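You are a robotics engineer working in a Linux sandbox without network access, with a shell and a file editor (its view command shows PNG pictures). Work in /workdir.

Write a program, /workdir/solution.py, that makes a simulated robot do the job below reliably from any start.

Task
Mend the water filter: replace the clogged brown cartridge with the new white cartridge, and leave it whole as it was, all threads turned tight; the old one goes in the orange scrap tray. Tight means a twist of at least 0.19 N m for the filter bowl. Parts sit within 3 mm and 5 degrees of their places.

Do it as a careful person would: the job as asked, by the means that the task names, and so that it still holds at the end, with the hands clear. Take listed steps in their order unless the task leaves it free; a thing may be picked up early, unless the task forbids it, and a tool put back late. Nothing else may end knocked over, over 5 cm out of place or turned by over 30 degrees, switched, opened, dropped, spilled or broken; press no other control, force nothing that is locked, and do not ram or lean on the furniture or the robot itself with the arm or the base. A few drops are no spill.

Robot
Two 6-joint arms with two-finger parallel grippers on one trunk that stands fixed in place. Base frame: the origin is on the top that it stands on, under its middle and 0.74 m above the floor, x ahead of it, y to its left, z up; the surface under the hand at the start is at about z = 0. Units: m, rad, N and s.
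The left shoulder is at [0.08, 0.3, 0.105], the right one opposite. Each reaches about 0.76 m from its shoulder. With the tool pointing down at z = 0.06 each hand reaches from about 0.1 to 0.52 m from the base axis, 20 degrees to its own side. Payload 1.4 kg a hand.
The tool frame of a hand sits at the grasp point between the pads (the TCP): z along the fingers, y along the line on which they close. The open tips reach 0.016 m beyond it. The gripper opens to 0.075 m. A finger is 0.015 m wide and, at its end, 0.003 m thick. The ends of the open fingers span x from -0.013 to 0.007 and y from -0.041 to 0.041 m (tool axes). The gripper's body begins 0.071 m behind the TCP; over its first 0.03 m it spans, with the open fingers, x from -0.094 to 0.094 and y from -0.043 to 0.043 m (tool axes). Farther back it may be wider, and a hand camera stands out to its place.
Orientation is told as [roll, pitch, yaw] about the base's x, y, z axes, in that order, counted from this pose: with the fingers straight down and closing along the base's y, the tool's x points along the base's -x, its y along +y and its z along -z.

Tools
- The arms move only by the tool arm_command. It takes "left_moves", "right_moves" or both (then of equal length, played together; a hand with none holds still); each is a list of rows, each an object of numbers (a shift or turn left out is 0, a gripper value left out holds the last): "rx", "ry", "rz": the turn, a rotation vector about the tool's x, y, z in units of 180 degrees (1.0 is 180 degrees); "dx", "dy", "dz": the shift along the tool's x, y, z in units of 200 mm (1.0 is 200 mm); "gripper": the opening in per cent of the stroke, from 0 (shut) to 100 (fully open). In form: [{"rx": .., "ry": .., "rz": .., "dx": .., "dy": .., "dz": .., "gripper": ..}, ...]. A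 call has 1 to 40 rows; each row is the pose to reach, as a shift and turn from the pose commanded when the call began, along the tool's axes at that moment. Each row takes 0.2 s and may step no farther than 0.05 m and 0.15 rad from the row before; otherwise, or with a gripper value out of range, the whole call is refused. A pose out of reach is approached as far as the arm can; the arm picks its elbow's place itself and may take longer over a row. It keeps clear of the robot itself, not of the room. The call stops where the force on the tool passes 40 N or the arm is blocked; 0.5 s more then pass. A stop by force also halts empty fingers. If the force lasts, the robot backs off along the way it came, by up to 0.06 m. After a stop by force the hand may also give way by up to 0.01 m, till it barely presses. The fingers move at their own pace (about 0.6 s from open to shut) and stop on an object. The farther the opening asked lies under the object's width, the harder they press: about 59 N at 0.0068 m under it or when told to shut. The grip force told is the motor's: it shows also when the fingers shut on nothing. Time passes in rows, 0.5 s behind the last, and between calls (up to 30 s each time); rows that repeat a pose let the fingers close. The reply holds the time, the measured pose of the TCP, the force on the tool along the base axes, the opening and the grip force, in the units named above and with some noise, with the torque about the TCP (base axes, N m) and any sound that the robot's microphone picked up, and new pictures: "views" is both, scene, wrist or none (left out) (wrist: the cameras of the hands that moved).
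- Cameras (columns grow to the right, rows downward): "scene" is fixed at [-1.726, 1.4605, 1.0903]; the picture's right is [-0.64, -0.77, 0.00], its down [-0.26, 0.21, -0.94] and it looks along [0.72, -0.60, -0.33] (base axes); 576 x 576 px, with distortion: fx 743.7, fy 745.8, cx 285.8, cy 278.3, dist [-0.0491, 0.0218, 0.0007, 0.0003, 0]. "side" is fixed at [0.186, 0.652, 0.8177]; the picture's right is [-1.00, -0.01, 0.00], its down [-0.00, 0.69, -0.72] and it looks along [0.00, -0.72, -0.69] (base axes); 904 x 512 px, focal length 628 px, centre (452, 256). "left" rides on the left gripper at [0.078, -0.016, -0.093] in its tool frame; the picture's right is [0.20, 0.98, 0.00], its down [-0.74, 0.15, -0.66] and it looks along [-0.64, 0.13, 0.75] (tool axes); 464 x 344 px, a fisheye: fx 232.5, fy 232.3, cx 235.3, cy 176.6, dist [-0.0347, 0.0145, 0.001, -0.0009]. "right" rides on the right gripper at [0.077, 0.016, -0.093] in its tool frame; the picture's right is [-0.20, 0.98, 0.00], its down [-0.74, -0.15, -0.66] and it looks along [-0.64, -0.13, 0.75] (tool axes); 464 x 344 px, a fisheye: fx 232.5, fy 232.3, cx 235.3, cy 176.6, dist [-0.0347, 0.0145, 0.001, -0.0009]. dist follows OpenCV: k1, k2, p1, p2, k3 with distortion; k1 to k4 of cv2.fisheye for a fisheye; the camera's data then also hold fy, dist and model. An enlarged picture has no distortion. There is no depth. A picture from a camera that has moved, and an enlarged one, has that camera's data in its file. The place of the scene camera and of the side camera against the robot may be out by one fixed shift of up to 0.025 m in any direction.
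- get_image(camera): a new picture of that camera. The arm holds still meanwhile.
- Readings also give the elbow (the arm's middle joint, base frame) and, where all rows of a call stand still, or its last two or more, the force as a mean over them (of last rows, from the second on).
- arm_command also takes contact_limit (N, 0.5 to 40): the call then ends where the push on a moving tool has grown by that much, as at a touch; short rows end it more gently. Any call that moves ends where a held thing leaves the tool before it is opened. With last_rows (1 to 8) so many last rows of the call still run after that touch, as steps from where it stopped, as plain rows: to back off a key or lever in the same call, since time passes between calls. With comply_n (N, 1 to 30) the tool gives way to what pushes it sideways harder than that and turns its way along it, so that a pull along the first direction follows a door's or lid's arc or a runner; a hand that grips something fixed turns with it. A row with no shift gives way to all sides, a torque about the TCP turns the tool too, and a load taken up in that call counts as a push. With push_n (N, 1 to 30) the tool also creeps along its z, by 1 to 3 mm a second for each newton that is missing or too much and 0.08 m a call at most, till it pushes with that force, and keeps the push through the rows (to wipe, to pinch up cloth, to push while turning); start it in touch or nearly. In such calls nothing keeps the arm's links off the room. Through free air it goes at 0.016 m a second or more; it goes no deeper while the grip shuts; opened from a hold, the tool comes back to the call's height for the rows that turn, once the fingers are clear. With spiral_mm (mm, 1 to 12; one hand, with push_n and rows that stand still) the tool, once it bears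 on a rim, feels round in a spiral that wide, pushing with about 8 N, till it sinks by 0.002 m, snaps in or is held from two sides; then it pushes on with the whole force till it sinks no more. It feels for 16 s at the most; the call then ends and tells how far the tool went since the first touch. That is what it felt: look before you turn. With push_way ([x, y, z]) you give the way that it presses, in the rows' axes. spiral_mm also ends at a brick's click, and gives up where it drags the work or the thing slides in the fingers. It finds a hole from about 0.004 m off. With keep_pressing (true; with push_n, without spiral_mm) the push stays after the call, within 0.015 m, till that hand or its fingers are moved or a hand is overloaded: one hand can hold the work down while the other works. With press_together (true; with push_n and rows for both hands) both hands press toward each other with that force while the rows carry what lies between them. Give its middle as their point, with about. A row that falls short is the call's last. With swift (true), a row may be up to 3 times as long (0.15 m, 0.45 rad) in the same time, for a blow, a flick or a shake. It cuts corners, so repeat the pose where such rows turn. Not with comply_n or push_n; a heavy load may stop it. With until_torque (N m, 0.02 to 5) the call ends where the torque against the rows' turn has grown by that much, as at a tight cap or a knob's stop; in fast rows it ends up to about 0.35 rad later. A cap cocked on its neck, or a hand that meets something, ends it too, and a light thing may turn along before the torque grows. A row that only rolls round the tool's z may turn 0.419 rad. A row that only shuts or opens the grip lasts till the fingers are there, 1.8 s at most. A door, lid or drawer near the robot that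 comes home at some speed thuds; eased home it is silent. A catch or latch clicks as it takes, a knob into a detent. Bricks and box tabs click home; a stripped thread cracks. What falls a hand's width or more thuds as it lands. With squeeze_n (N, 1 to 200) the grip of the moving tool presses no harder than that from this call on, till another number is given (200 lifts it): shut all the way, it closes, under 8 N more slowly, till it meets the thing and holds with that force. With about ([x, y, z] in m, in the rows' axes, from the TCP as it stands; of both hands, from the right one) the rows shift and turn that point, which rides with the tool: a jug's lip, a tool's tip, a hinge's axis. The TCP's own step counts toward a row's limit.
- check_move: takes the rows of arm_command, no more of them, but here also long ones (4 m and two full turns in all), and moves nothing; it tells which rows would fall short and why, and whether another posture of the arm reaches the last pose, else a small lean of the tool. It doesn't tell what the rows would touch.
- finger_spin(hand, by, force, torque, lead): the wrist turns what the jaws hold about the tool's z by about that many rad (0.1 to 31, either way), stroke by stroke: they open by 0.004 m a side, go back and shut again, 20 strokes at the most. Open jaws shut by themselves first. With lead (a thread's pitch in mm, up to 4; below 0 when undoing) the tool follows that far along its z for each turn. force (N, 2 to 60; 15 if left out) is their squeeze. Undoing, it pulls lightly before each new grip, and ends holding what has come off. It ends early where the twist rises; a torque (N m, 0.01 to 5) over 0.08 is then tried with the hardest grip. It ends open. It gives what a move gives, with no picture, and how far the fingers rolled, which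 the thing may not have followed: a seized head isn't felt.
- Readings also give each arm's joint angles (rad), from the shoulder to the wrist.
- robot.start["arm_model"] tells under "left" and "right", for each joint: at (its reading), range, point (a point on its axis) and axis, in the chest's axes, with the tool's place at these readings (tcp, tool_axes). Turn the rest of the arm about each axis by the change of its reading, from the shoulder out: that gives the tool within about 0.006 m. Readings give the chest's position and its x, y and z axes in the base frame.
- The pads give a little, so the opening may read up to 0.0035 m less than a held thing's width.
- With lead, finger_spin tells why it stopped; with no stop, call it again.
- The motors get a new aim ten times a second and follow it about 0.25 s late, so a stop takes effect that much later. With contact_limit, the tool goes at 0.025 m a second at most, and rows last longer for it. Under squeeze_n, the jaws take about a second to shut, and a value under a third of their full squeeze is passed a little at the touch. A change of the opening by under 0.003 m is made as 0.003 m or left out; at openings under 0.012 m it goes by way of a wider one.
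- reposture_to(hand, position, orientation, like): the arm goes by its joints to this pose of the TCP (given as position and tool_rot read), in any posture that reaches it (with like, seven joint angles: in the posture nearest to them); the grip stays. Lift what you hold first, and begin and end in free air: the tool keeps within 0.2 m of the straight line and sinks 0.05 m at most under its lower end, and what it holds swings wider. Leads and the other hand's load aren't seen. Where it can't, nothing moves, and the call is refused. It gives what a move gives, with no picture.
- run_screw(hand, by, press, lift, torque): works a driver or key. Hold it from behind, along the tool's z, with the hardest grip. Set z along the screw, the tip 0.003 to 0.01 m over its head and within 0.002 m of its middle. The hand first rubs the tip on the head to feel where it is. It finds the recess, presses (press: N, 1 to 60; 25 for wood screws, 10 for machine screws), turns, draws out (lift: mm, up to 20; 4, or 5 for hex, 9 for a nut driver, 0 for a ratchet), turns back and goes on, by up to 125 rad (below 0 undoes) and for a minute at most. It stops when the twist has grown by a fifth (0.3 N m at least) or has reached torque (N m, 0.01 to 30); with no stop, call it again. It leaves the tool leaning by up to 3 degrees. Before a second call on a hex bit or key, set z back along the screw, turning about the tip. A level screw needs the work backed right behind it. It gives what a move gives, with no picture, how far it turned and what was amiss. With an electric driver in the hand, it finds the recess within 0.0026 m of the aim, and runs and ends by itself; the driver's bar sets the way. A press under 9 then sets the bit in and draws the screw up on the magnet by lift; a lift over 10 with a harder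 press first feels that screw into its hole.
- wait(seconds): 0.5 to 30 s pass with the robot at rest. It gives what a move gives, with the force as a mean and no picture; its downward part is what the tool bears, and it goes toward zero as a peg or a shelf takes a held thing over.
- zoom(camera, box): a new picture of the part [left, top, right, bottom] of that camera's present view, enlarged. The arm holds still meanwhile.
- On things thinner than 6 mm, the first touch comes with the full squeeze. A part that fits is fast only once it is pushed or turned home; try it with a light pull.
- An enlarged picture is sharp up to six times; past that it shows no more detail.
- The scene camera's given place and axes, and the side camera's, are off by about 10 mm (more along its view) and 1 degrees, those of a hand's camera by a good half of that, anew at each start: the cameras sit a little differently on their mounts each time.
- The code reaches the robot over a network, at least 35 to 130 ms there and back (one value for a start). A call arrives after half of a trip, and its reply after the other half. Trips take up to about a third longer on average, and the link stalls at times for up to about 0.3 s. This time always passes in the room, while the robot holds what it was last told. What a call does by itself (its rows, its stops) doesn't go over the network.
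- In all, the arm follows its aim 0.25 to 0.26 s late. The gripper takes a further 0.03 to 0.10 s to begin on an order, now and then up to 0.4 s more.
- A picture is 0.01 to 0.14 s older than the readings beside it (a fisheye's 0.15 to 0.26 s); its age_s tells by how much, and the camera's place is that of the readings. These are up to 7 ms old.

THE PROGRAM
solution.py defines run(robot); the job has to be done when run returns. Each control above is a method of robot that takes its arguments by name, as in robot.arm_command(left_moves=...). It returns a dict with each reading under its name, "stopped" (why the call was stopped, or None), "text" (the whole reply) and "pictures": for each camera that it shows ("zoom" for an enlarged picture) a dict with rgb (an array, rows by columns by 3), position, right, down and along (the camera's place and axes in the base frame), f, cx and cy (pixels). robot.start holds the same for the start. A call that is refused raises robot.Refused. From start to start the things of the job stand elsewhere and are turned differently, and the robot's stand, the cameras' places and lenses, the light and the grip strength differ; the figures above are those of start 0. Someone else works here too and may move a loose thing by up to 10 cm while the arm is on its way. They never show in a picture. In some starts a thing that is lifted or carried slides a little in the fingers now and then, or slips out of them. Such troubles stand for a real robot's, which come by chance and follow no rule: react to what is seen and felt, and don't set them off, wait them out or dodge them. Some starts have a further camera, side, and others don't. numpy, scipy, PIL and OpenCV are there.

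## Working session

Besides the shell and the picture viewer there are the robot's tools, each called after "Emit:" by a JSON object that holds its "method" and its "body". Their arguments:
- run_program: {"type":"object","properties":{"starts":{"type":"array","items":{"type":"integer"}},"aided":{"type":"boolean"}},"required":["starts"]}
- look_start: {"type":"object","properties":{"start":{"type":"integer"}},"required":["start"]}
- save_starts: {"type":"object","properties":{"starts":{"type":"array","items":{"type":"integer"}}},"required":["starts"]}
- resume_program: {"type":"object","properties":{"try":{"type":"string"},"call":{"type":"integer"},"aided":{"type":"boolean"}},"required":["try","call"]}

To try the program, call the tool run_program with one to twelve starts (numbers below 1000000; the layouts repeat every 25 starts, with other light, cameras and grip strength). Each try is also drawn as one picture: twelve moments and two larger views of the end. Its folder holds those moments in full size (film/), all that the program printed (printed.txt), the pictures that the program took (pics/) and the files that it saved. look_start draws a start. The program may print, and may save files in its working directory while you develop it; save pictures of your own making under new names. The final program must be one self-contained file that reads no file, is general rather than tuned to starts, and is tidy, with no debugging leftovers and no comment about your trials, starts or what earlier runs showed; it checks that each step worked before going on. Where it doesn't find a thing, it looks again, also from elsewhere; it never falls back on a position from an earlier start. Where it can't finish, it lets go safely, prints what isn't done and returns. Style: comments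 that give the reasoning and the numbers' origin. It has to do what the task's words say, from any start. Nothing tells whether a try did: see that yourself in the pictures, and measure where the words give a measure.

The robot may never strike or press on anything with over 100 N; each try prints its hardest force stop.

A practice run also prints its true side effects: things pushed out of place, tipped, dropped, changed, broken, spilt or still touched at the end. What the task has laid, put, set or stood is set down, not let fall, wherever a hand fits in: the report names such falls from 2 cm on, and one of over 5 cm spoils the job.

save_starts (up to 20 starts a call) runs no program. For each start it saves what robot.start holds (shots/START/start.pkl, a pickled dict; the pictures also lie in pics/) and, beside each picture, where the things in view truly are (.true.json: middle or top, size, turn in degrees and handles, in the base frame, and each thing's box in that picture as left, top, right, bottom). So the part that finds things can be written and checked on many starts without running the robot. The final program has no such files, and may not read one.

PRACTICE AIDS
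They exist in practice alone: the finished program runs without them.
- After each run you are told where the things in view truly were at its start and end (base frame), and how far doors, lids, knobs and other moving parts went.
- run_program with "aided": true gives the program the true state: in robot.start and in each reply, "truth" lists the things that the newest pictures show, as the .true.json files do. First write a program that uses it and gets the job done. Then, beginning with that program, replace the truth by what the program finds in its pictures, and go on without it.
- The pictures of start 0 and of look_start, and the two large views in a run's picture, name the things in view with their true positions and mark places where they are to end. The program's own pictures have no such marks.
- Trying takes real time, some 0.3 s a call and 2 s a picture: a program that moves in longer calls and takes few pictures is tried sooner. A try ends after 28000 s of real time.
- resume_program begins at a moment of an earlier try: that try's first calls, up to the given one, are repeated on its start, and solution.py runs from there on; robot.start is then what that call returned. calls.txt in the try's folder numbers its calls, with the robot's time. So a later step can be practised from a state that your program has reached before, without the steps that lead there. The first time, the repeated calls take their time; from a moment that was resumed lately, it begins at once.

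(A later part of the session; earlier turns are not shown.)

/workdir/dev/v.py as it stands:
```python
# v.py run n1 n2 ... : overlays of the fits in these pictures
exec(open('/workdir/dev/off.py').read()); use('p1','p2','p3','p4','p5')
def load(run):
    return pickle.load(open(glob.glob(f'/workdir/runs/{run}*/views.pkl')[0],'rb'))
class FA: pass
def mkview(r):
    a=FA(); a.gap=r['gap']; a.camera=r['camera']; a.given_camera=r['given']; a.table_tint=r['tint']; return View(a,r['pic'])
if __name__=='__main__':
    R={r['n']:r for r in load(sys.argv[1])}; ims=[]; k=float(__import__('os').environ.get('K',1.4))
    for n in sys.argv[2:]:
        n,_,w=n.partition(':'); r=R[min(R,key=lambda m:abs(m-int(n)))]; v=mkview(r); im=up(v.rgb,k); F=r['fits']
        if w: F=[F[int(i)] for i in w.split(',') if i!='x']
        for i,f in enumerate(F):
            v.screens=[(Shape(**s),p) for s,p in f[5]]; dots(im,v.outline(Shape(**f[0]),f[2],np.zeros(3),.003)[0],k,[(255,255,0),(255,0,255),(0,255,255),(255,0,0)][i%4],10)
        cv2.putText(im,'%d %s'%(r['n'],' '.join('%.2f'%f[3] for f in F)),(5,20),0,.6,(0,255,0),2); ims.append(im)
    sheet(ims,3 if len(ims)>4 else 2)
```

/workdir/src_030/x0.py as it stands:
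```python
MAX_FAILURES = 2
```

```bash
cd /workdir && cat src/p8.py
```

```text
    # ---------------------------------------------------------- handling

    def rest(self, arm):
        if len(arm.line(arm.rest, 0.005)) > 1:
            arm.travel(arm.rest)

    def steer(self, arm, thing, seen, goal, tolerance):
        """Moves the hand until a picture shows it at goal(seen). Returns the thing's pose as last seen."""
        def miss():
            point, (p, R) = arm.held.pose[0] if arm.held else PINCH, goal(seen)
            off = (p - arm.pose[0] + (R - arm.pose[1]) @ point) @ seen[1]
            return np.hypot(norm(off * [1, 1, 0.3 if arm.held else 1]), 0.02 * norm(rotvec(R @ arm.pose[1].T)))

        for _ in range(8):
            if miss() < tolerance:
                break
            arm.glide(goal(seen))
            seen = self.sight(arm, thing, seen)
        if miss() > tolerance + (0.0015 if arm.held and BOWL not in arm.held.parts else 0.003):
            raise Trouble(f"the {arm.side} hand stays {miss():.4f} m off its place at the {thing.name}")
        return seen

    def sight(self, arm, thing, seen):
        view = self.look(arm, thing)
        if arm.held:
            self.measure_load(view)
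        return self.follow(view, thing, seen)

    def close_in(self, arm, pile, seen, slot, back):
        """From that far back, brings the open fingers round a pile until it is at slot in tool axes."""
        R = arm.aim[1]
        for left in [back] + [stage for stage in (0.05, 0.02, 0) if stage < back - 0.02]:
            seen = self.steer(arm, pile, seen, lambda at: backed(mated(slot, at, R), left), 0.0015 + 0.05 * left)
            arm.way_out = backed(arm.aim, back - left)
        return seen

    def approach(self, arm, pile, level, hold, yaw, back):
        """Sets the open hand for a hold on the parts from that level up. Returns the pile's pose as seen."""
        self.rest(arm.other)
        arm.grip(FULL_OPENING)
        arm.travel(backed(shifted(grasp(hold, yaw), pile.pose[0] + level * UP), back))
        return self.close_in(arm, pile, self.find(arm, pile), raised(inverse(grasp(hold, 0)), -level), back)

    def clasp(self, arm, width, squeeze):
        """The pads give by up to 0.0035, and the knob is 0.003 wider across its corners."""
        arm.grip(0, squeeze)
        if not -0.005 < arm.gap - width < 0.004:
            raise Trouble(f"the {arm.side} fingers shut to {arm.gap:.4f} m where {width:.4f} m was due")

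    def withdraw(self, arm, opening=FULL_OPENING):
        """Takes the strain off the wrist, so that it doesn't spring, then opens and draws back."""
        arm.play([arm.pose])
        arm.grip(opening)
        arm.held = None
        arm.glide(arm.way_out)
        arm.way_out = None

    def take(self, pile, parts, arm, hold, yaw):
        level, back = pile.level(parts[0]), stand_off(parts, hold)
        seen = self.approach(arm, pile, level, hold, yaw, back)
        self.clasp(arm, 2 * Pile(parts).reach, SQUEEZE)
        seen = self.sight(arm, pile, seen)
        start, whole = arm.pose, compose(inverse(arm.pose), seen)
        arm.nudge(shifted(start, 0.03 * seen[1][:, 2]), 0.004)
        first = self.parting(self.look(arm, pile), pile, seen, whole) if arm.pose[0][2] > start[0][2] + 0.022 else None
        if not first:
            self.lower(arm, arm.pose[0][2] - start[0][2])
            self.screwed = pile is self.filter and parts[0] is BOWL
            raise Trouble(f"the {parts[0].name} didn't come up")
        k, lifted = pile.parts.index(first), pile.level(first)
        arm.held, arm.way_out = Pile(pile.parts[k:], raised(whole, lifted)), None
        arm.hold, arm.stance = Hold(hold.height + level - lifted, hold.tilt), yawed(-yaw) @ seen[1]
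        del pile.parts[k:]
        if pile.parts:
            self.place(pile, pile.pose)
        else:
            self.piles.remove(pile)
            del self.room[pile]
        rest_of_way = lift_of(arm.held.parts, pile) - 0.03
        if rest_of_way > 0.03:  # the bowl has 0.003 to spare round the stack
            for height in np.linspace(0.03, 0.03 + rest_of_way, 5)[:-1]:
                seen = self.centre(arm, pile, seen, lifted + height, start[1], 0.002)
            rest_of_way /= 4
        arm.glide(shifted(arm.pose, rest_of_way * seen[1][:, 2]))

    def parting(self, view, pile, seen, whole):
        """The lowest part that came up with the hand, if any: that of the load whose outline fits the picture best."""
        def evidence(parts, pose, chance):
            sight = view.fit(Pile(parts).shape(), pose, likely(0.002, 0.015), Pile(parts).pivot)
            return (sight.match - chance) * sight.length

        loads = {k: Pile(pile.parts[k:], compose(view.tool, raised(whole, pile.level(part))))
                 for k, part in enumerate(pile.parts) if part is BOWL or part is not BASE and BOWL not in pile.parts}
        k = max(loads, key=lambda k: evidence(loads[k].parts, loads[k].pose, 0.45))
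        stayed, came = evidence(pile.parts, seen, 0.3), evidence(loads[k].parts, loads[k].pose, 0.3)
        view.screens.append((loads[k].screen(), loads[k].pose))
        return pile.parts[k] if came + (k and evidence(pile.parts[:k], seen, 0.3)) > stayed else None

    def centre(self, arm, pile, seen, height, R, tolerance):
        """Brings the load's underside onto a pile's axis at that height."""
        return self.steer(arm, pile, seen, lambda at: mated(arm.held.pose, raised(at, height), R), tolerance)

    def hover(self, arm, foot, place, yaw):
        """Carries the load until its foot (in tool axes) is at place."""
        self.rest(arm.other)
        arm.travel(mated(foot, (place, yawed(yaw) @ arm.stance), leaning(yaw, arm.hold.tilt)))

    def lower(self, arm, depth):
        """Goes down until the load stands: the reading no longer follows, or the force rises. Returns how far that was."""
        heights, forces = [arm.pose[0][2]], [arm.force[2]]
        while heights[0] - heights[-1] < depth:
            stopped = arm.play([shifted(arm.aim, -0.0025 * UP)])
            heights.append(arm.pose[0][2])
            forces.append(arm.force[2])
            if stopped:
                raise Trouble(f"the {arm.side} hand was stopped on its way down: {stopped}")
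            if len(heights) > 3 and (heights[-4] - heights[-1] < 0.0025 or forces[-1] > np.median(forces[:-1]) + 7):
                break
        return heights[0] - heights[-1]

    def set_aside(self, arm):
        pile = arm.held
        place, yaw = self.free_place(arm, pile.parts, arm.hold)
        self.hover(arm, pile.pose, place + 0.045 * UP, yaw)
        self.measure_load(self.look(arm))
        above = mated(pile.pose, (place + 0.045 * UP, yawed(yaw) @ arm.stance), arm.aim[1])
        arm.glide(shifted(above, -0.01 * UP))
        # The table should be met 0.035 further down; the readings are up to 0.02 out.
        if not 0.01 < self.lower(arm, 0.06) < 0.06:
            self.places = self.places[norm(self.places - place, axis=1) > 0.07]
            arm.glide(above)
            raise Trouble(f"the place meant for the {pile.name} isn't bare table")
        seen, arm.way_out = compose(arm.pose, pile.pose), backed(arm.pose, stand_off(pile.parts, arm.hold))
        self.piles.append(pile)
        self.place(pile, (seen[0] * [1, 1, 0], LEVEL))
        self.withdraw(arm)
        self.find(arm, pile)

    def scrap(self, arm, yaw):
        def foot():
            return arm.held.pose if arm.held.pose[1][2, 2] < 0 else compose(arm.held.pose, UPSIDE_DOWN)

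        self.hover(arm, foot(), self.tray.pose[0] + 0.055 * UP, yaw)
        seen, arm.way_out = self.find(arm, self.tray), arm.aim
        for height in (0.055, self.tray.floor + 0.015):
            arm.glide(mated(foot(), raised(seen, height), arm.aim[1]))
            seen = self.sight(arm, self.tray, seen)
        if not 0.005 < self.lower(arm, 0.03) < 0.03:
            raise Trouble("the tray's floor isn't where it was seen")
        arm.way_out = backed(arm.pose, 0.06)
        self.withdraw(arm, 0.066)  # the tray is only 0.11 wide

    def stack(self, arm, target, yaw):
        """Puts the load on a pile: centres it over the spigot by sight, lowers it and sees that it is home."""
        parts = arm.held.parts
        level, lift = Pile(target.parts + parts).level(parts[0]), lift_of(parts, target)
        # A hand that tilts far has its camera near the bowl's rim, and sees the stack only from further back.
        back = np.interp(arm.hold.tilt, [30 * DEG, 45 * DEG], [0, 0.07]) * heading(yaw) * (BOWL in parts)
        self.hover(arm, arm.held.pose, target.pose[0] + (level + lift) * UP - back, yaw)
        R, seen = arm.aim[1], self.find(arm, target)
        arm.way_out = arm.aim
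        for height in np.linspace(lift, 0.012, int(lift / 0.027) + 1):
            seen = self.centre(arm, target, seen, level + height, R, 0.003 if height == lift else 0.002 if parts[0] is BOWL and height > 0.02 else 0.001)
        for _ in range(4):
            arm.nudge(mated(arm.held.pose, raised(seen, level - 0.0015), R), 0.002)
            if parts == [LOWER_MESH]:  # it hides its cartridge, so the depth has to tell; the next lift tries the fit
                self.press(arm, -seen[1][:, 2])
            else:
                seen = self.sight(arm, target, seen)
            offset = compose(inverse(raised(seen, level)), compose(arm.pose, arm.held.pose))[0]
            say('OFFSET', mm(offset))
            if offset[2] < SPIGOT / 2 and (parts == [LOWER_MESH] or norm(offset[:2]) < 0.003):
                break
            arm.glide(shifted(arm.pose, (0.012 - offset[2]) * seen[1][:, 2]))
            seen = self.centre(arm, target, self.sight(arm, target, seen), level + 0.012, R, 0.0006)
        else:
            raise Trouble(f"the {parts[0].name} doesn't go home on the {target.name}")
        target.parts += parts
        self.place(target, target.pose)
        arm.way_out = backed(arm.pose, stand_off(parts, arm.hold))
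        self.withdraw(arm)
        self.find(arm, target)

    def press(self, arm, way):
        """A push fit takes up to 25 N. The reading may be 5 N out, and a step adds up to 5 N."""
        arm.grip(0, 200)
        for _ in range(25):
            if arm.play([shifted(arm.aim, 0.0015 * way)]) or -arm.force @ way > 30:
                arm.play([arm.pose])
                return
        raise Trouble("the mesh meets nothing to press on")

    def pull_apart(self, arm):
        """The other hand takes the brown cartridge from below, and the two pull it off the mesh."""
        other, (middle, yaw) = arm.other, meeting(arm)
        self.rest(other)
        arm.travel(mated(arm.held.pose, (middle + 0.015 * heading(yaw), -leaning(yaw, 90 * DEG)), leaning(yaw, 90 * DEG + STRAIGHT)))
        self.measure_load(self.look(arm))
        pair = Pile(arm.held.parts, compose(arm.pose, arm.held.pose))
        slot = compose(inverse(grasp(FROM_BELOW, 0)), UPSIDE_DOWN)
        other.grip(FULL_OPENING)
        other.travel(backed(mated(slot, pair.pose, leaning(yaw + np.pi, 90 * DEG + STRAIGHT)), 0.075))
        other.way_out = other.aim
        view = self.look(other)
        # Two arms' errors add up here.
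        sights = [view.fit(pair.shape(), shifted(pair.pose, by), likely(0.012, 0.06), pair.pivot)
                  for by in np.vstack([np.zeros(3), 0.015 * LEVEL, -0.015 * LEVEL])]
        sight = max(sights, key=lambda sight: sight.match)
        if sight.match < pair.least_match:
            raise Trouble("the brown cartridge can't be made out from the other hand")
        seen = self.close_in(other, pair, sight.pose, slot, 0.075)
        self.clasp(other, 2 * BROWN.radius, 200)
        arm.grip(0, 200)
        slot = compose(inverse(other.pose), self.sight(other, pair, seen))
        ways = {arm: arm.pose[1] @ arm.held.pose[1][:, 2], other: -other.pose[1] @ slot[1][:, 2]}
        starts = {hand: hand.pose for hand in ways}
        play({hand: [shifted(hand.aim, way * pull) for pull in np.linspace(0.002, 0.03, 15)] for hand, way in ways.items()})
        play({hand: [hand.pose] for hand in ways})  # with the strain off, the readings tell how far the parts are apart
        parted = sum((hand.pose[0] - starts[hand][0]) @ way for hand, way in ways.items())
        if parted < 2 * SPIGOT or min(arm.gap, other.gap) < 0.045:
            raise Trouble("the brown cartridge didn't come off the mesh")
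        other.held, other.hold, other.stance, other.way_out = Pile([BROWN], slot), FROM_BELOW, LEVEL, None
        arm.held = Pile([LOWER_MESH], raised(arm.held.pose, BROWN.height))
        arm.hold = Hold(arm.hold.height - BROWN.height, STRAIGHT)
        for hand in ways:
            hand.grip(0, SQUEEZE)
        play({hand: hand.line(shifted(hand.aim, 0.03 * way)) for hand, way in ways.items()})
        for hand in ways:
            self.measure_load(self.look(hand))

    # --------------------------------------------------------- the thread

    def strokes(self, way):
        """Works the knob like a ratchet, counter-clockwise (way 1) or clockwise (-1).

        Each time that the knob is freshly gripped, yields the arm, the filter as seen and the angle to turn by.
        """
        arm, hold, yaw, angle = ratchet(self.arms, self.filter)
        seen = self.approach(arm, self.filter, self.filter.level(BOWL), hold, yaw + angle * (way < 0), 0.06)
        R, self.drift = arm.aim[1], np.zeros(3)
        while True:
            self.clasp(arm, KNOB, SQUEEZE)
            start, loose = arm.aim, self.filter.loose
            yield arm, seen, way * angle
            arm.play([arm.pose])
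            arm.grip(KNOB + 0.02)
            axis = seen[1][:, 2]
            start = shifted(start, (self.filter.loose - loose) * axis)
            back = arc(arm.aim, seen, rotvec(start[1] @ arm.aim[1].T) @ axis, 0.12)
            # The way back is 0.004 higher, or the open tips would drag the cap along.
            arm.play([shifted(pose, 0.004 * axis) for pose in bent(back, start[0] - back[-1][0])] + [start])
            arm.way_out = backed(start, 0.06)
            slot = raised(inverse(grasp(hold, 0)), -self.filter.level(BOWL))
            seen = self.steer(arm, self.filter, self.sight(arm, self.filter, seen), lambda at: mated(slot, at, R), 0.003)

    def turn(self, arm, seen, angle, step, **options):
        """One stroke, along the thread. Returns whether it was stopped, and how far it went.

        Where the knob pulls the hand off its arc, the next stroke allows for that: a strained thread binds.
        """
        R, strain, axis = arm.pose[1], arm.pose[0] - arm.aim[0], seen[1][:, 2]
        poses = bent(arc(arm.aim, seen, angle, step), PITCH * angle / (2 * np.pi) * axis + self.drift)
        stopped = arm.play(poses[1:], **options)
        if not stopped:
            self.drift = (self.drift + 0.7 * (arm.pose[0] - arm.aim[0] - strain)).clip(-0.008, 0.008)
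        turned = rotvec(arm.pose[1] @ R.T) @ axis
        self.filter.loose = np.clip(self.filter.loose + PITCH * turned / (2 * np.pi), 0, THREAD)
        arm.way_out = backed(arm.pose, 0.06)
        return stopped, abs(turned)

    def lifts(self, arm, seen):
        """A light pull: a bowl in its thread rises by under 0.002, a free one by nearly all of it."""
        arm.play([arm.pose])
        aim, start = arm.aim, arm.pose[0]
        arm.play(arm.line(shifted(arm.pose, 0.007 * seen[1][:, 2]), 0.004))
        rise = (arm.pose[0] - start) @ seen[1][:, 2]
        arm.play(arm.line(aim, 0.004))
        return rise > 0.0035

    def unscrew(self):
        total, free = 0.0, 0
        for arm, seen, angle in self.strokes(1):
            total += self.turn(arm, seen, angle, 0.12)[1]
            free = free + 1 if self.filter.loose > 0.85 * THREAD and self.lifts(arm, seen) else 0
            if free == 2:
                break
            if total > 12 * np.pi:
                raise Trouble("the bowl doesn't come off its thread")
        self.screwed = False
        self.withdraw(arm)

    def twist(self, arm, seen):
        """Winds up the wrist in small steps. Returns the greatest twist that the bowl stands still against."""
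        greatest = 0.0
        for _ in range(10):
            arm.play(arc(arm.aim, seen, -2 * DEG, 1)[-1:] * 3)
            greatest = max(greatest, (arm.torque + np.cross(arm.pose[0] - seen[0], arm.force)) @ seen[1][:, 2])
            if greatest > TIGHT:
                break
        return greatest

    def tighten(self):
        self.screwed, total = True, 0.0
        for arm, seen, angle in self.strokes(-1):
            arm.play([shifted(arm.aim, -0.002 * seen[1][:, 2])])  # a light push starts the thread
            stopped, turned = self.turn(arm, seen, angle, 0.06, until_torque=0.3)
            total += turned
            if stopped and turned < 20 * DEG and self.twist(arm, seen) > TIGHT:
                break
            if total > 12 * np.pi:
                raise Trouble("the bowl doesn't come tight")
        self.withdraw(arm)
        if self.filter.loose > THREAD / 2:
            self.unscrew()
            raise Trouble("the bowl binds before the end of its thread")

    # ----------------------------------------------------------- mishaps

    def recover(self):
        """After a failed step: takes the hands out of their work, and notes what they have lost."""
        for arm in sorted(self.arms, key=lambda arm: bool(arm.held)):
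            if arm.held and arm.gap < 2 * arm.held.reach - 0.012:
                lost, arm.held = arm.held, None
                self.piles.append(lost)
                self.place(lost, (compose(arm.pose, lost.pose)[0] * [1, 1, 0], LEVEL))
            if arm.way_out and not arm.held:
                self.withdraw(arm)
            elif arm.way_out:
                arm.glide(arm.way_out)
                arm.way_out = None

    def work(self):
        """Goes from step to step. A thing that has moved calls for a new plan; a failure also for a new way."""
        failures = 0
        for _ in range(MAX_STEPS):
            try:
                self.recover()
                if self.step():
                    return
                failures = 0
            except Moved as trouble:
                print(f"Planning anew: {trouble}.")
            except (Trouble, self.robot.Refused) as trouble:
                failures += 1
                if failures > MAX_FAILURES:
                    raise
                print(f"Trying again: {trouble}.")
                for arm in self.arms:
                    arm.failed.append(arm.joints(arm.pose))
        raise Trouble("the job takes too many steps")

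    def clear_hands(self):
        """Sets down whatever is still held, and takes the hands away."""
        for arm in self.arms * 3:
            try:
                self.recover()
                if arm.held:
                    self.set_aside(arm)
                self.rest(arm)
            except (Trouble, self.robot.Refused) as trouble:
                print(f"The {arm.side} hand isn't clear yet: {trouble}.")

    def undone(self):
        at_hand = [part for pile in self.piles + [arm.held for arm in self.arms if arm.held] for part in pile.parts]
        missing = [part.name for part in MENDED if part not in self.filter.parts]
        return (["the brown cartridge isn't in the tray"] * (BROWN in at_hand)
                + [f"the filter lacks the {', '.join(missing)}"] * bool(missing) + ["the bowl isn't tight"] * (not missing))


def run(robot):
    job = Job(robot)
    try:
        job.survey()
        job.work()
        print("Done: the filter is whole and tight, and the brown cartridge is in the tray.")
    except (Trouble, robot.Refused) as trouble:
        print(f"Not done, since {trouble}: {'; '.join(job.undone())}.")
    job.clear_hands()
```

```bash
cd /workdir && cat b.sh d.sh && cat src/x0.py && cat src/dev0.py && cat dev/ed.py && cat dev/m1.py && cat dev/all.sh && ls dev
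```

```text
#!/bin/sh
cd /workdir/src; cat "$@" > ../solution.py
#!/bin/sh
cd /workdir; ./b.sh p1.py p2.py p3.py p4.py p5.py p6.py p7.py p8.py dev0.py "$@"; python3 -c "import solution"
MAX_FAILURES = 3


# DEV ONLY
import pickle, time, os, traceback, glob
np.set_printoptions(precision=1, suppress=True, linewidth=250)
PARTS={p.name:p for p in CLOGGED+[WHITE]}
class D: n=0; t=0; views=[]; out=None; truth=None; depth=0
def say(*a):
    D.out=D.out or open('dev.txt','w'); print('%4d %6.1f'%(D.n,D.t),' '*D.depth,*a,file=D.out,flush=True)
def mm(v): return '['+' '.join('%.1f'%(x*1000) for x in v)+']'
def dg(v): return '['+' '.join('%.1f'%(x/DEG) for x in v)+']'
def tstr(T,keys=None):
    return ' '.join('%s(%d %d %d t%d%s)'%(t['name'].replace('clogged ','').replace('filter ','').replace('orange scrap ','')[:4],*np.round(np.array(t['centre'])*1000),t['tilt'],' y%d'%t['yaw'] if 'bowl' in t['name'] else '') for t in sorted([t for t in T if 'centre' in t and 'leaflet' not in t['name']],key=lambda t:t['centre'][2]))
class Proxy:
    def __init__(s,r): s.r=r; s.start=r.start; s.Refused=r.Refused
    def __getattr__(s,name):
        def f(**kw):
            D.n+=1; r=getattr(s.r,name)(**kw); D.t=r.get('t',D.t); D.last=r
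            if 'truth' in r: D.truth=r['truth']
            if name=='check_move' and 'every row is in reach' not in r['text']: say('CHECK',r['text'][:300].replace('\n',' '))
            if name=='arm_command':
                extra=[l for l in r['text'].split('\n') if not any(l.startswith(k) for k in('t:','left_','right_','chest','left joints allow','right joints allow','stops so far'))]
                if extra or r['stopped']: say('NOTE',r['stopped'],extra)
            return r
        return f
_play=play
def play(moves, gripper=None, **options):
    r=_play(moves,gripper,**options)
    for a in moves: say('.',a.side[0],'n%d'%len(moves[a]),'' if gripper is None else 'g%d'%gripper,*options.values(),'p',mm(a.pose[0]),'aim-p',mm(a.aim[0]-a.pose[0]),dg(rotvec(a.aim[1]@a.pose[1].T)),'F',a.force,'T',mm(a.torque),'gap %.1f'%(a.gap*1000),*['Y%d/%d'%(t['yaw'],t['centre'][2]*1000) for t in D.truth or [] if 'bowl' in t['name'] and 'centre' in t])
    return r
_fit=View.fit
def fit(s,shape,pose,spread,*a,**k):
    r=_fit(s,shape,pose,spread,*a,**k)
    if hasattr(s,'rec'):
        s.rec['fits'].append((vars(shape),pose,r.pose,r.match,r.length,[(vars(x),p) for x,p in s.screens],spread,a,k))
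        if not D.quiet: say('fit %.2f L%.2f'%(r.match,r.length),'at',mm(r.pose[0]),'moved',mm(r.pose[0]-pose[0]),'lean',dg(r.pose[1][:2,2]),'<-',traceback.extract_stack()[-2].name)
    return r
View.fit=fit; D.quiet=False
_look=Job.look
def look(s,arm,at=None):
    v=_look(s,arm,at); pic=dict(D.last['pictures'][arm.side])
    v.rec=dict(n=D.n,side=arm.side,pic=pic,gap=arm.gap,camera=arm.camera,given=arm.given_camera,tint=arm.table_tint,fits=[],truth=D.last.get('truth')); D.views.append(v.rec)
    if D.last.get('truth') and not D.quiet: say('LOOK',arm.side[0],tstr(D.last['truth']))
    return v
Job.look=look
def desc(x):
    if isinstance(x,Arm): return x.side
    if isinstance(x,(Pile,Tray)): return x.name
    if isinstance(x,Hold): return 'h%.3f/t%d'%(x.height,round(x.tilt/DEG))
    if isinstance(x,list): return '+'.join(p.name[:3] for p in x)
    if isinstance(x,float): return '%.4f'%x
    if isinstance(x,Part): return x.name
    return ''
def traced(name):
    g=getattr(Job,name)
    def f(s,*a):
        say('>',name,*[desc(x) for x in a]); D.depth+=1; q=D.quiet; D.quiet=q or name in('survey','seek')
        try: r=g(s,*a)
        except Trouble as e: say('! TROUBLE',e); raise
        finally: D.depth-=1; D.quiet=q
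        if name in('parting','lower','lifts','twist'): say('<',name,desc(r) or r)
        return r
    setattr(Job,name,f)
for _n in 'survey seek take set_aside scrap stack pull_apart unscrew tighten recover parting lower lifts press twist withdraw close_in centre'.split(): traced(_n)
def pstate(p): return p and dict(vars(p),parts=[x.name for x in p.parts])
def pload(d):
    if not d: return None
    p=Pile([]); vars(p).update(d); p.parts=[PARTS[n] for n in d['parts']]; return p
SKIP=('robot','room','arms','filter','tray','leaflet','piles','other','held','hold')
_step=Job.step
def step(s):
    st=dict(n=D.n,start=s.robot.start,piles=[pstate(p) for p in s.piles],tray=s.tray.pose,leaflet=s.leaflet.pose,job={k:v for k,v in vars(s).items() if k not in SKIP},
            arms=[(pstate(a.held),a.hold and tuple(a.hold),{k:v for k,v in vars(a).items() if k not in SKIP}) for a in s.arms])
    pickle.dump(st,open('state_%d.pkl'%D.n,'wb')); say('STEP',[desc(p.parts) for p in s.piles],[a.held and desc(a.held.parts) for a in s.arms])
    if STOP_AT and STOP_AT(s): raise SystemExit
    return _step(s)
Job.step=step; STOP_AT=None
_run=run
def run(robot):
    r=Proxy(robot); t0=time.time()
    if robot.start.get('t',0)>1:
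        st=pickle.load(open(open('/workdir/resume.txt').read().strip(),'rb')); D.n=st['n']; r.start=st['start']
        def survey(s):
            s.piles=[pload(p) for p in st['piles']]; s.filter=s.piles[0]; s.tray.pose=st['tray']; s.leaflet.pose=st['leaflet']; vars(s).update(st['job'])
            for a,(h,hold,v) in zip(s.arms,st['arms']): vars(a).update(v); a.held=pload(h); a.hold=hold and Hold(*hold)
            for th in (s.tray,s.leaflet,*s.piles): s.place(th,th.pose)
            s.room['wall']=wall_behind(s.filter.pose,s.leaflet.pose)
        Job.survey=survey
    try: _run(r)
    except SystemExit: pass
    except Exception: say(traceback.format_exc()); print(traceback.format_exc()[-600:])
    finally: pickle.dump(D.views,open('views.pkl','wb')); say('END real %.0f cpu %.0f'%(time.time()-t0,time.process_time()))
def sub(f,a,b,n=1):
    s=open('/workdir/src/'+f).read(); assert s.count(a)>=1,(f,a); open('/workdir/src/'+f,'w').write(s.replace(a,b) if n==0 else s.replace(a,b,n))
def func(f,name,text,indent='    '):
    """replace def name up to the next thing at the same or lower indent"""
    import re
    s=open('/workdir/src/'+f).read(); m=re.search(r'^%sdef %s\(.*?(?=\n\n+(?:%s)?\S|\Z)'%(indent,name,indent),s,re.S|re.M); assert m,name
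    tail=s[m.end():]; open('/workdir/src/'+f,'w').write(s[:m.start()]+text.strip('\n')+(tail if tail else '\n'))
# logic test: perfect robot, stubbed perception
exec(open('/workdir/dev/off.py').read()); exec(compile(open('/workdir/solution.py').read(),'solution.py','exec'))
import traceback
say=mm=lambda *a:0
class V:
    def __init__(s,arm): s.arm=arm; s.tool=arm.pose; s.screens=[]; s.eye=arm.pose[0]
    def fit(s,shape,pose,*a): return Sight(pose,0.9,0.3)
class J(Job):
    def look(s,arm,at=None): return V(arm)
    def survey(s):
        T=truth(s.n); play({a:rise(a) for a in s.arms})
        for k,th in (('filter',s.filter),('white',s.piles[1]),('tray',s.tray),('leaflet',s.leaflet)): s.place(th,(T[k][0],yawed(T[k][1])))
        s.room['wall']=wall_behind(s.filter.pose,s.leaflet.pose)
        G=GRID[::4,::4].reshape(-1,3); ok=(G[:,0]>0)&(G[:,0]<.53)&(abs(G[:,1])<.48)
        if s.n in(1,2): ok=(G[:,0]>0)&(G[:,0]*.82+G[:,1]*.72<.344-.07)&(G[:,1]>-.5)
        for a in s.arms: ok&=block((a.foot,LEVEL),.035,.1,1)(G)>.06
        for k,b in s.room.items():
            if k!='table': ok&=b(G+.003*UP)>.075
        s.places=G[ok]
        for a in s.arms: s.rest(a)
    def clasp(s,arm,width,squeeze): s.robot.W[arm.side]=width; Job.clasp(s,arm,width,squeeze)
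    def parting(s,view,pile,seen,whole): return s.want
    def take(s,pile,parts,arm,hold,yaw):
        s.want=parts[0]; s.log.append('%s take %s t%d'%(arm.side[0],parts[0].name[:5],round(hold.tilt/DEG))); Job.take(s,pile,parts,arm,hold,yaw)
    def set_aside(s,arm): Job.set_aside(s,arm); s.log.append('aside(%.2f,%.2f)'%tuple(s.piles[-1].pose[0][:2]))
    def lower(s,arm,depth): d=depth-.02 if depth>.04 else .015; arm.play(arm.line(shifted(arm.aim,-d*UP))); return d
    def lifts(s,arm,seen): return s.filter.loose>=THREAD
    def press(s,arm,way): pass
    def tighten(s):
        for k,(arm,seen,angle) in enumerate(s.strokes(-1)):
            s.turn(arm,seen,angle,.06)
            if k==2: break
        s.log.append('%s tight %d'%(arm.side[0],angle/DEG)); s.withdraw(arm)
class M(Mock):
    W={}
    def arm_command(s,**kw):
        Mock.arm_command(s,**kw)
        for k in s.G: s.G[k]=max(s.G[k],s.W.get(k,0)) if s.G[k]<.01 else s.G[k]
        return s.reply()
for n in map(int,sys.argv[1:]):
    m=M(n); j=J(m); j.n=n; j.log=[]; t0=time.time()
    try:
        j.survey()
        for _ in range(25):
            if j.step(): break
        for a in j.arms: j.rest(a)
        print(n,'OK' if j.filter.parts==MENDED else 'BAD',round(m.t),m.calls,round(time.time()-t0),'; '.join(j.log),flush=True)
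    except Trouble as e: print(n,'TROUBLE',e,'; '.join(j.log),[f.name for f in traceback.extract_tb(e.__traceback__)][2:],flush=True)
cd /workdir; ./b.sh p1.py p2.py p3.py p4.py p5.py p6.py p7.py p8.py; (python3 dev/m1.py $(seq 0 12) > /tmp/a.txt 2>&1 &  python3 dev/m1.py $(seq 13 24) > /tmp/b.txt 2>&1; wait); cat /tmp/a.txt /tmp/b.txt | sed 's/ take//g; s/aside//g' | cut -c1-320
all.sh
b.sh
b1.py
b2.py
b3.py
b4.py
b5.py
b6.py
b7.py
b8.py
cam.py
e1.py
e2.py
e3.py
e4.py
e5.py
e6.py
e7.py
ed.py
ex.py
fingers.npy
fit.py
g1.py
g2.py
g3.py
g4.py
jac.py
k1.py
k2.pkl
k2.py
k3.py
k4.py
k5.py
kin.py
l.sh
lib.py
lw.py
m1.py
m2.py
mont.py
mot.py
o.sh
off.py
p1.py
pa.pkl
pa.py
pa2.pkl
pa2.py
pa3.py
pr.pkl
pr.py
pr2.py
pr3.py
pr4.py
pr5.py
rz.py
s1.py
sight.pkl
sight2.pkl
st.pkl
st.py
t1.py
t10.py
t11.py
t12.py
t13.py
t14.py
t15.py
t16.py
t17.py
t18.py
t19.py
t2.py
t20.py
t21.py
t22.py
t23.py
t24.py
t25.py
t26.py
t27.py
t3.py
t4.py
t5.py
t6.py
t7.py
t8.py
t9.py
v.py
w1.py
w2.py
z.py
```

```bash
cd /workdir && cat dev/pr5.py; echo ------; cat dev/pa3.py; echo -----; cat dev/pa2.py | head -60; echo ----; cat dev/o.sh; cat dev/l.sh
```

```text
exec(open('/workdir/dev/pr4.py').read().split("if __name__=='__main__':\n    print(len")[0])
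W0=shp(.025,.026,.026,.026,.026)
test('mesh same',W0,shp(.01,.0275,.0275,.0275,.0275))
test('mesh .027',W0,shp(.01,.027,.027,.027,.027))
test('mesh .0265',W0,shp(.01,.0265,.0265,.0265,.0265))
test('mesh .027 w.0263',shp(.025,.0263,.0263,.0263,.026),shp(.01,.027,.027,.027,.027))
test('mesh .027 wb.027',shp(.025,.027,.026,.0263,.026),shp(.01,.027,.027,.027,.027))
test('w.0268',shp(.025,.0268,.0268,.0268,.026),None)
test('w b.0273 t.0264',shp(.025,.0273,.0264,.0267,.026),None)
test('w b.027 t.0265',shp(.025,.027,.0265,.0268,.026),None)
test('w zb -1',shp(.025,.0265,.0265,.0265,.026,-.001),None)
test('w zb -2',shp(.025,.0265,.0265,.0265,.026,-.002),None)
------
import pickle,numpy as np,collections
R=pickle.load(open('/workdir/dev/pa2.pkl','rb')); G=collections.defaultdict(list)
lab={('031_start74',399):'low',('031_start67',443):'res',('026_start1',226):'res'}
for run,n,pile,first,res,H in R:
    t=lab.get((run,n),res); sc={k:sum((m-.45)*L for m,L in h) for k,h in H.items()}
    o=max((k for k in sc if k!=t),key=sc.get); mg=sc[t]-sc[o]
    G['+'.join(pile),first,t].append((mg,H[t][0][0],sc[t]-sc['Non']))
    if mg<.02 or t!=first: print(run,n,'+'.join(pile),first,t,'vs',o,'%.3f'%mg,{k:' '.join('%.2f/%.2f'%x for x in H[k]) for k in {t,o,first}})
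for k,g in G.items(): g=np.array(g); print(k,len(g),'margin min/med %.3f %.3f'%(g[:,0].min(),np.median(g[:,0])),'match min/med %.2f %.2f'%(g[:,1].min(),np.median(g[:,1])),'vs none min %.3f'%g[:,2].min())
-----
import sys
sys.argv=sys.argv[:1]
exec(open('/workdir/dev/v.py').read().split("if __name__")[0])
P={p.name[:3]:p for p in CLOGGED+[WHITE]}
R=[]
for o in pickle.load(open('/workdir/dev/pa.pkl','rb')):
    v=mkview(o['r']); pile=Pile([P[p] for p in o['pile']]); S0=[(Shape(**s),p) for s,p in o['screens']]
    def ev(parts,pose):
        s=v.fit(Pile(parts).shape(),pose,likely(.002,.015),Pile(parts).pivot); return s.match,s.length
    H={}
    for k,part in enumerate(pile.parts):
        if part is BOWL or part is not BASE and BOWL not in pile.parts:
            ld=Pile(pile.parts[k:],compose(v.tool,raised(o['whole'],pile.level(part)))); v.screens=S0[:]
            a=ev(ld.parts,ld.pose); v.screens=S0+[(ld.screen(),ld.pose)]
            H[part.name[:3]]=(a,ev(pile.parts[:k],o['seen']) if k else (0,0))
    v.screens=S0; H['Non']=((0,0),ev(pile.parts,o['seen']))
    R.append((o['run'],o['n'],o['pile'],o['first'],o['res'],H))
pickle.dump(R,open('/workdir/dev/pa2.pkl','wb'))
----
#!/bin/sh
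# overview of troubles
for d in /workdir/runs/$1*; do echo "== $(basename $d) $(tail -1 $d/dev.txt | sed 's/  */ /g')"; grep -E "TROUBLE|CHECK|NOTE|< twist|Traceback" $d/dev.txt | grep -v "torque grew\|hardest press of base, trunk or arm so far: [0-9]* N'\]$" | sed 's/  */ /g' | uniq | cut -c1-${2:-190} | head -${3:-14}; done
#!/bin/sh
# l.sh run from to
awk -v a=$2 -v b=$3 '$1>=a && $1<=b' /workdir/runs/$1*/dev.txt | grep -v 'NOTE None \["[a-z]* joints allow[^"]*"\]$' | sed 's/  */ /g' | cut -c1-${4:-200}
```

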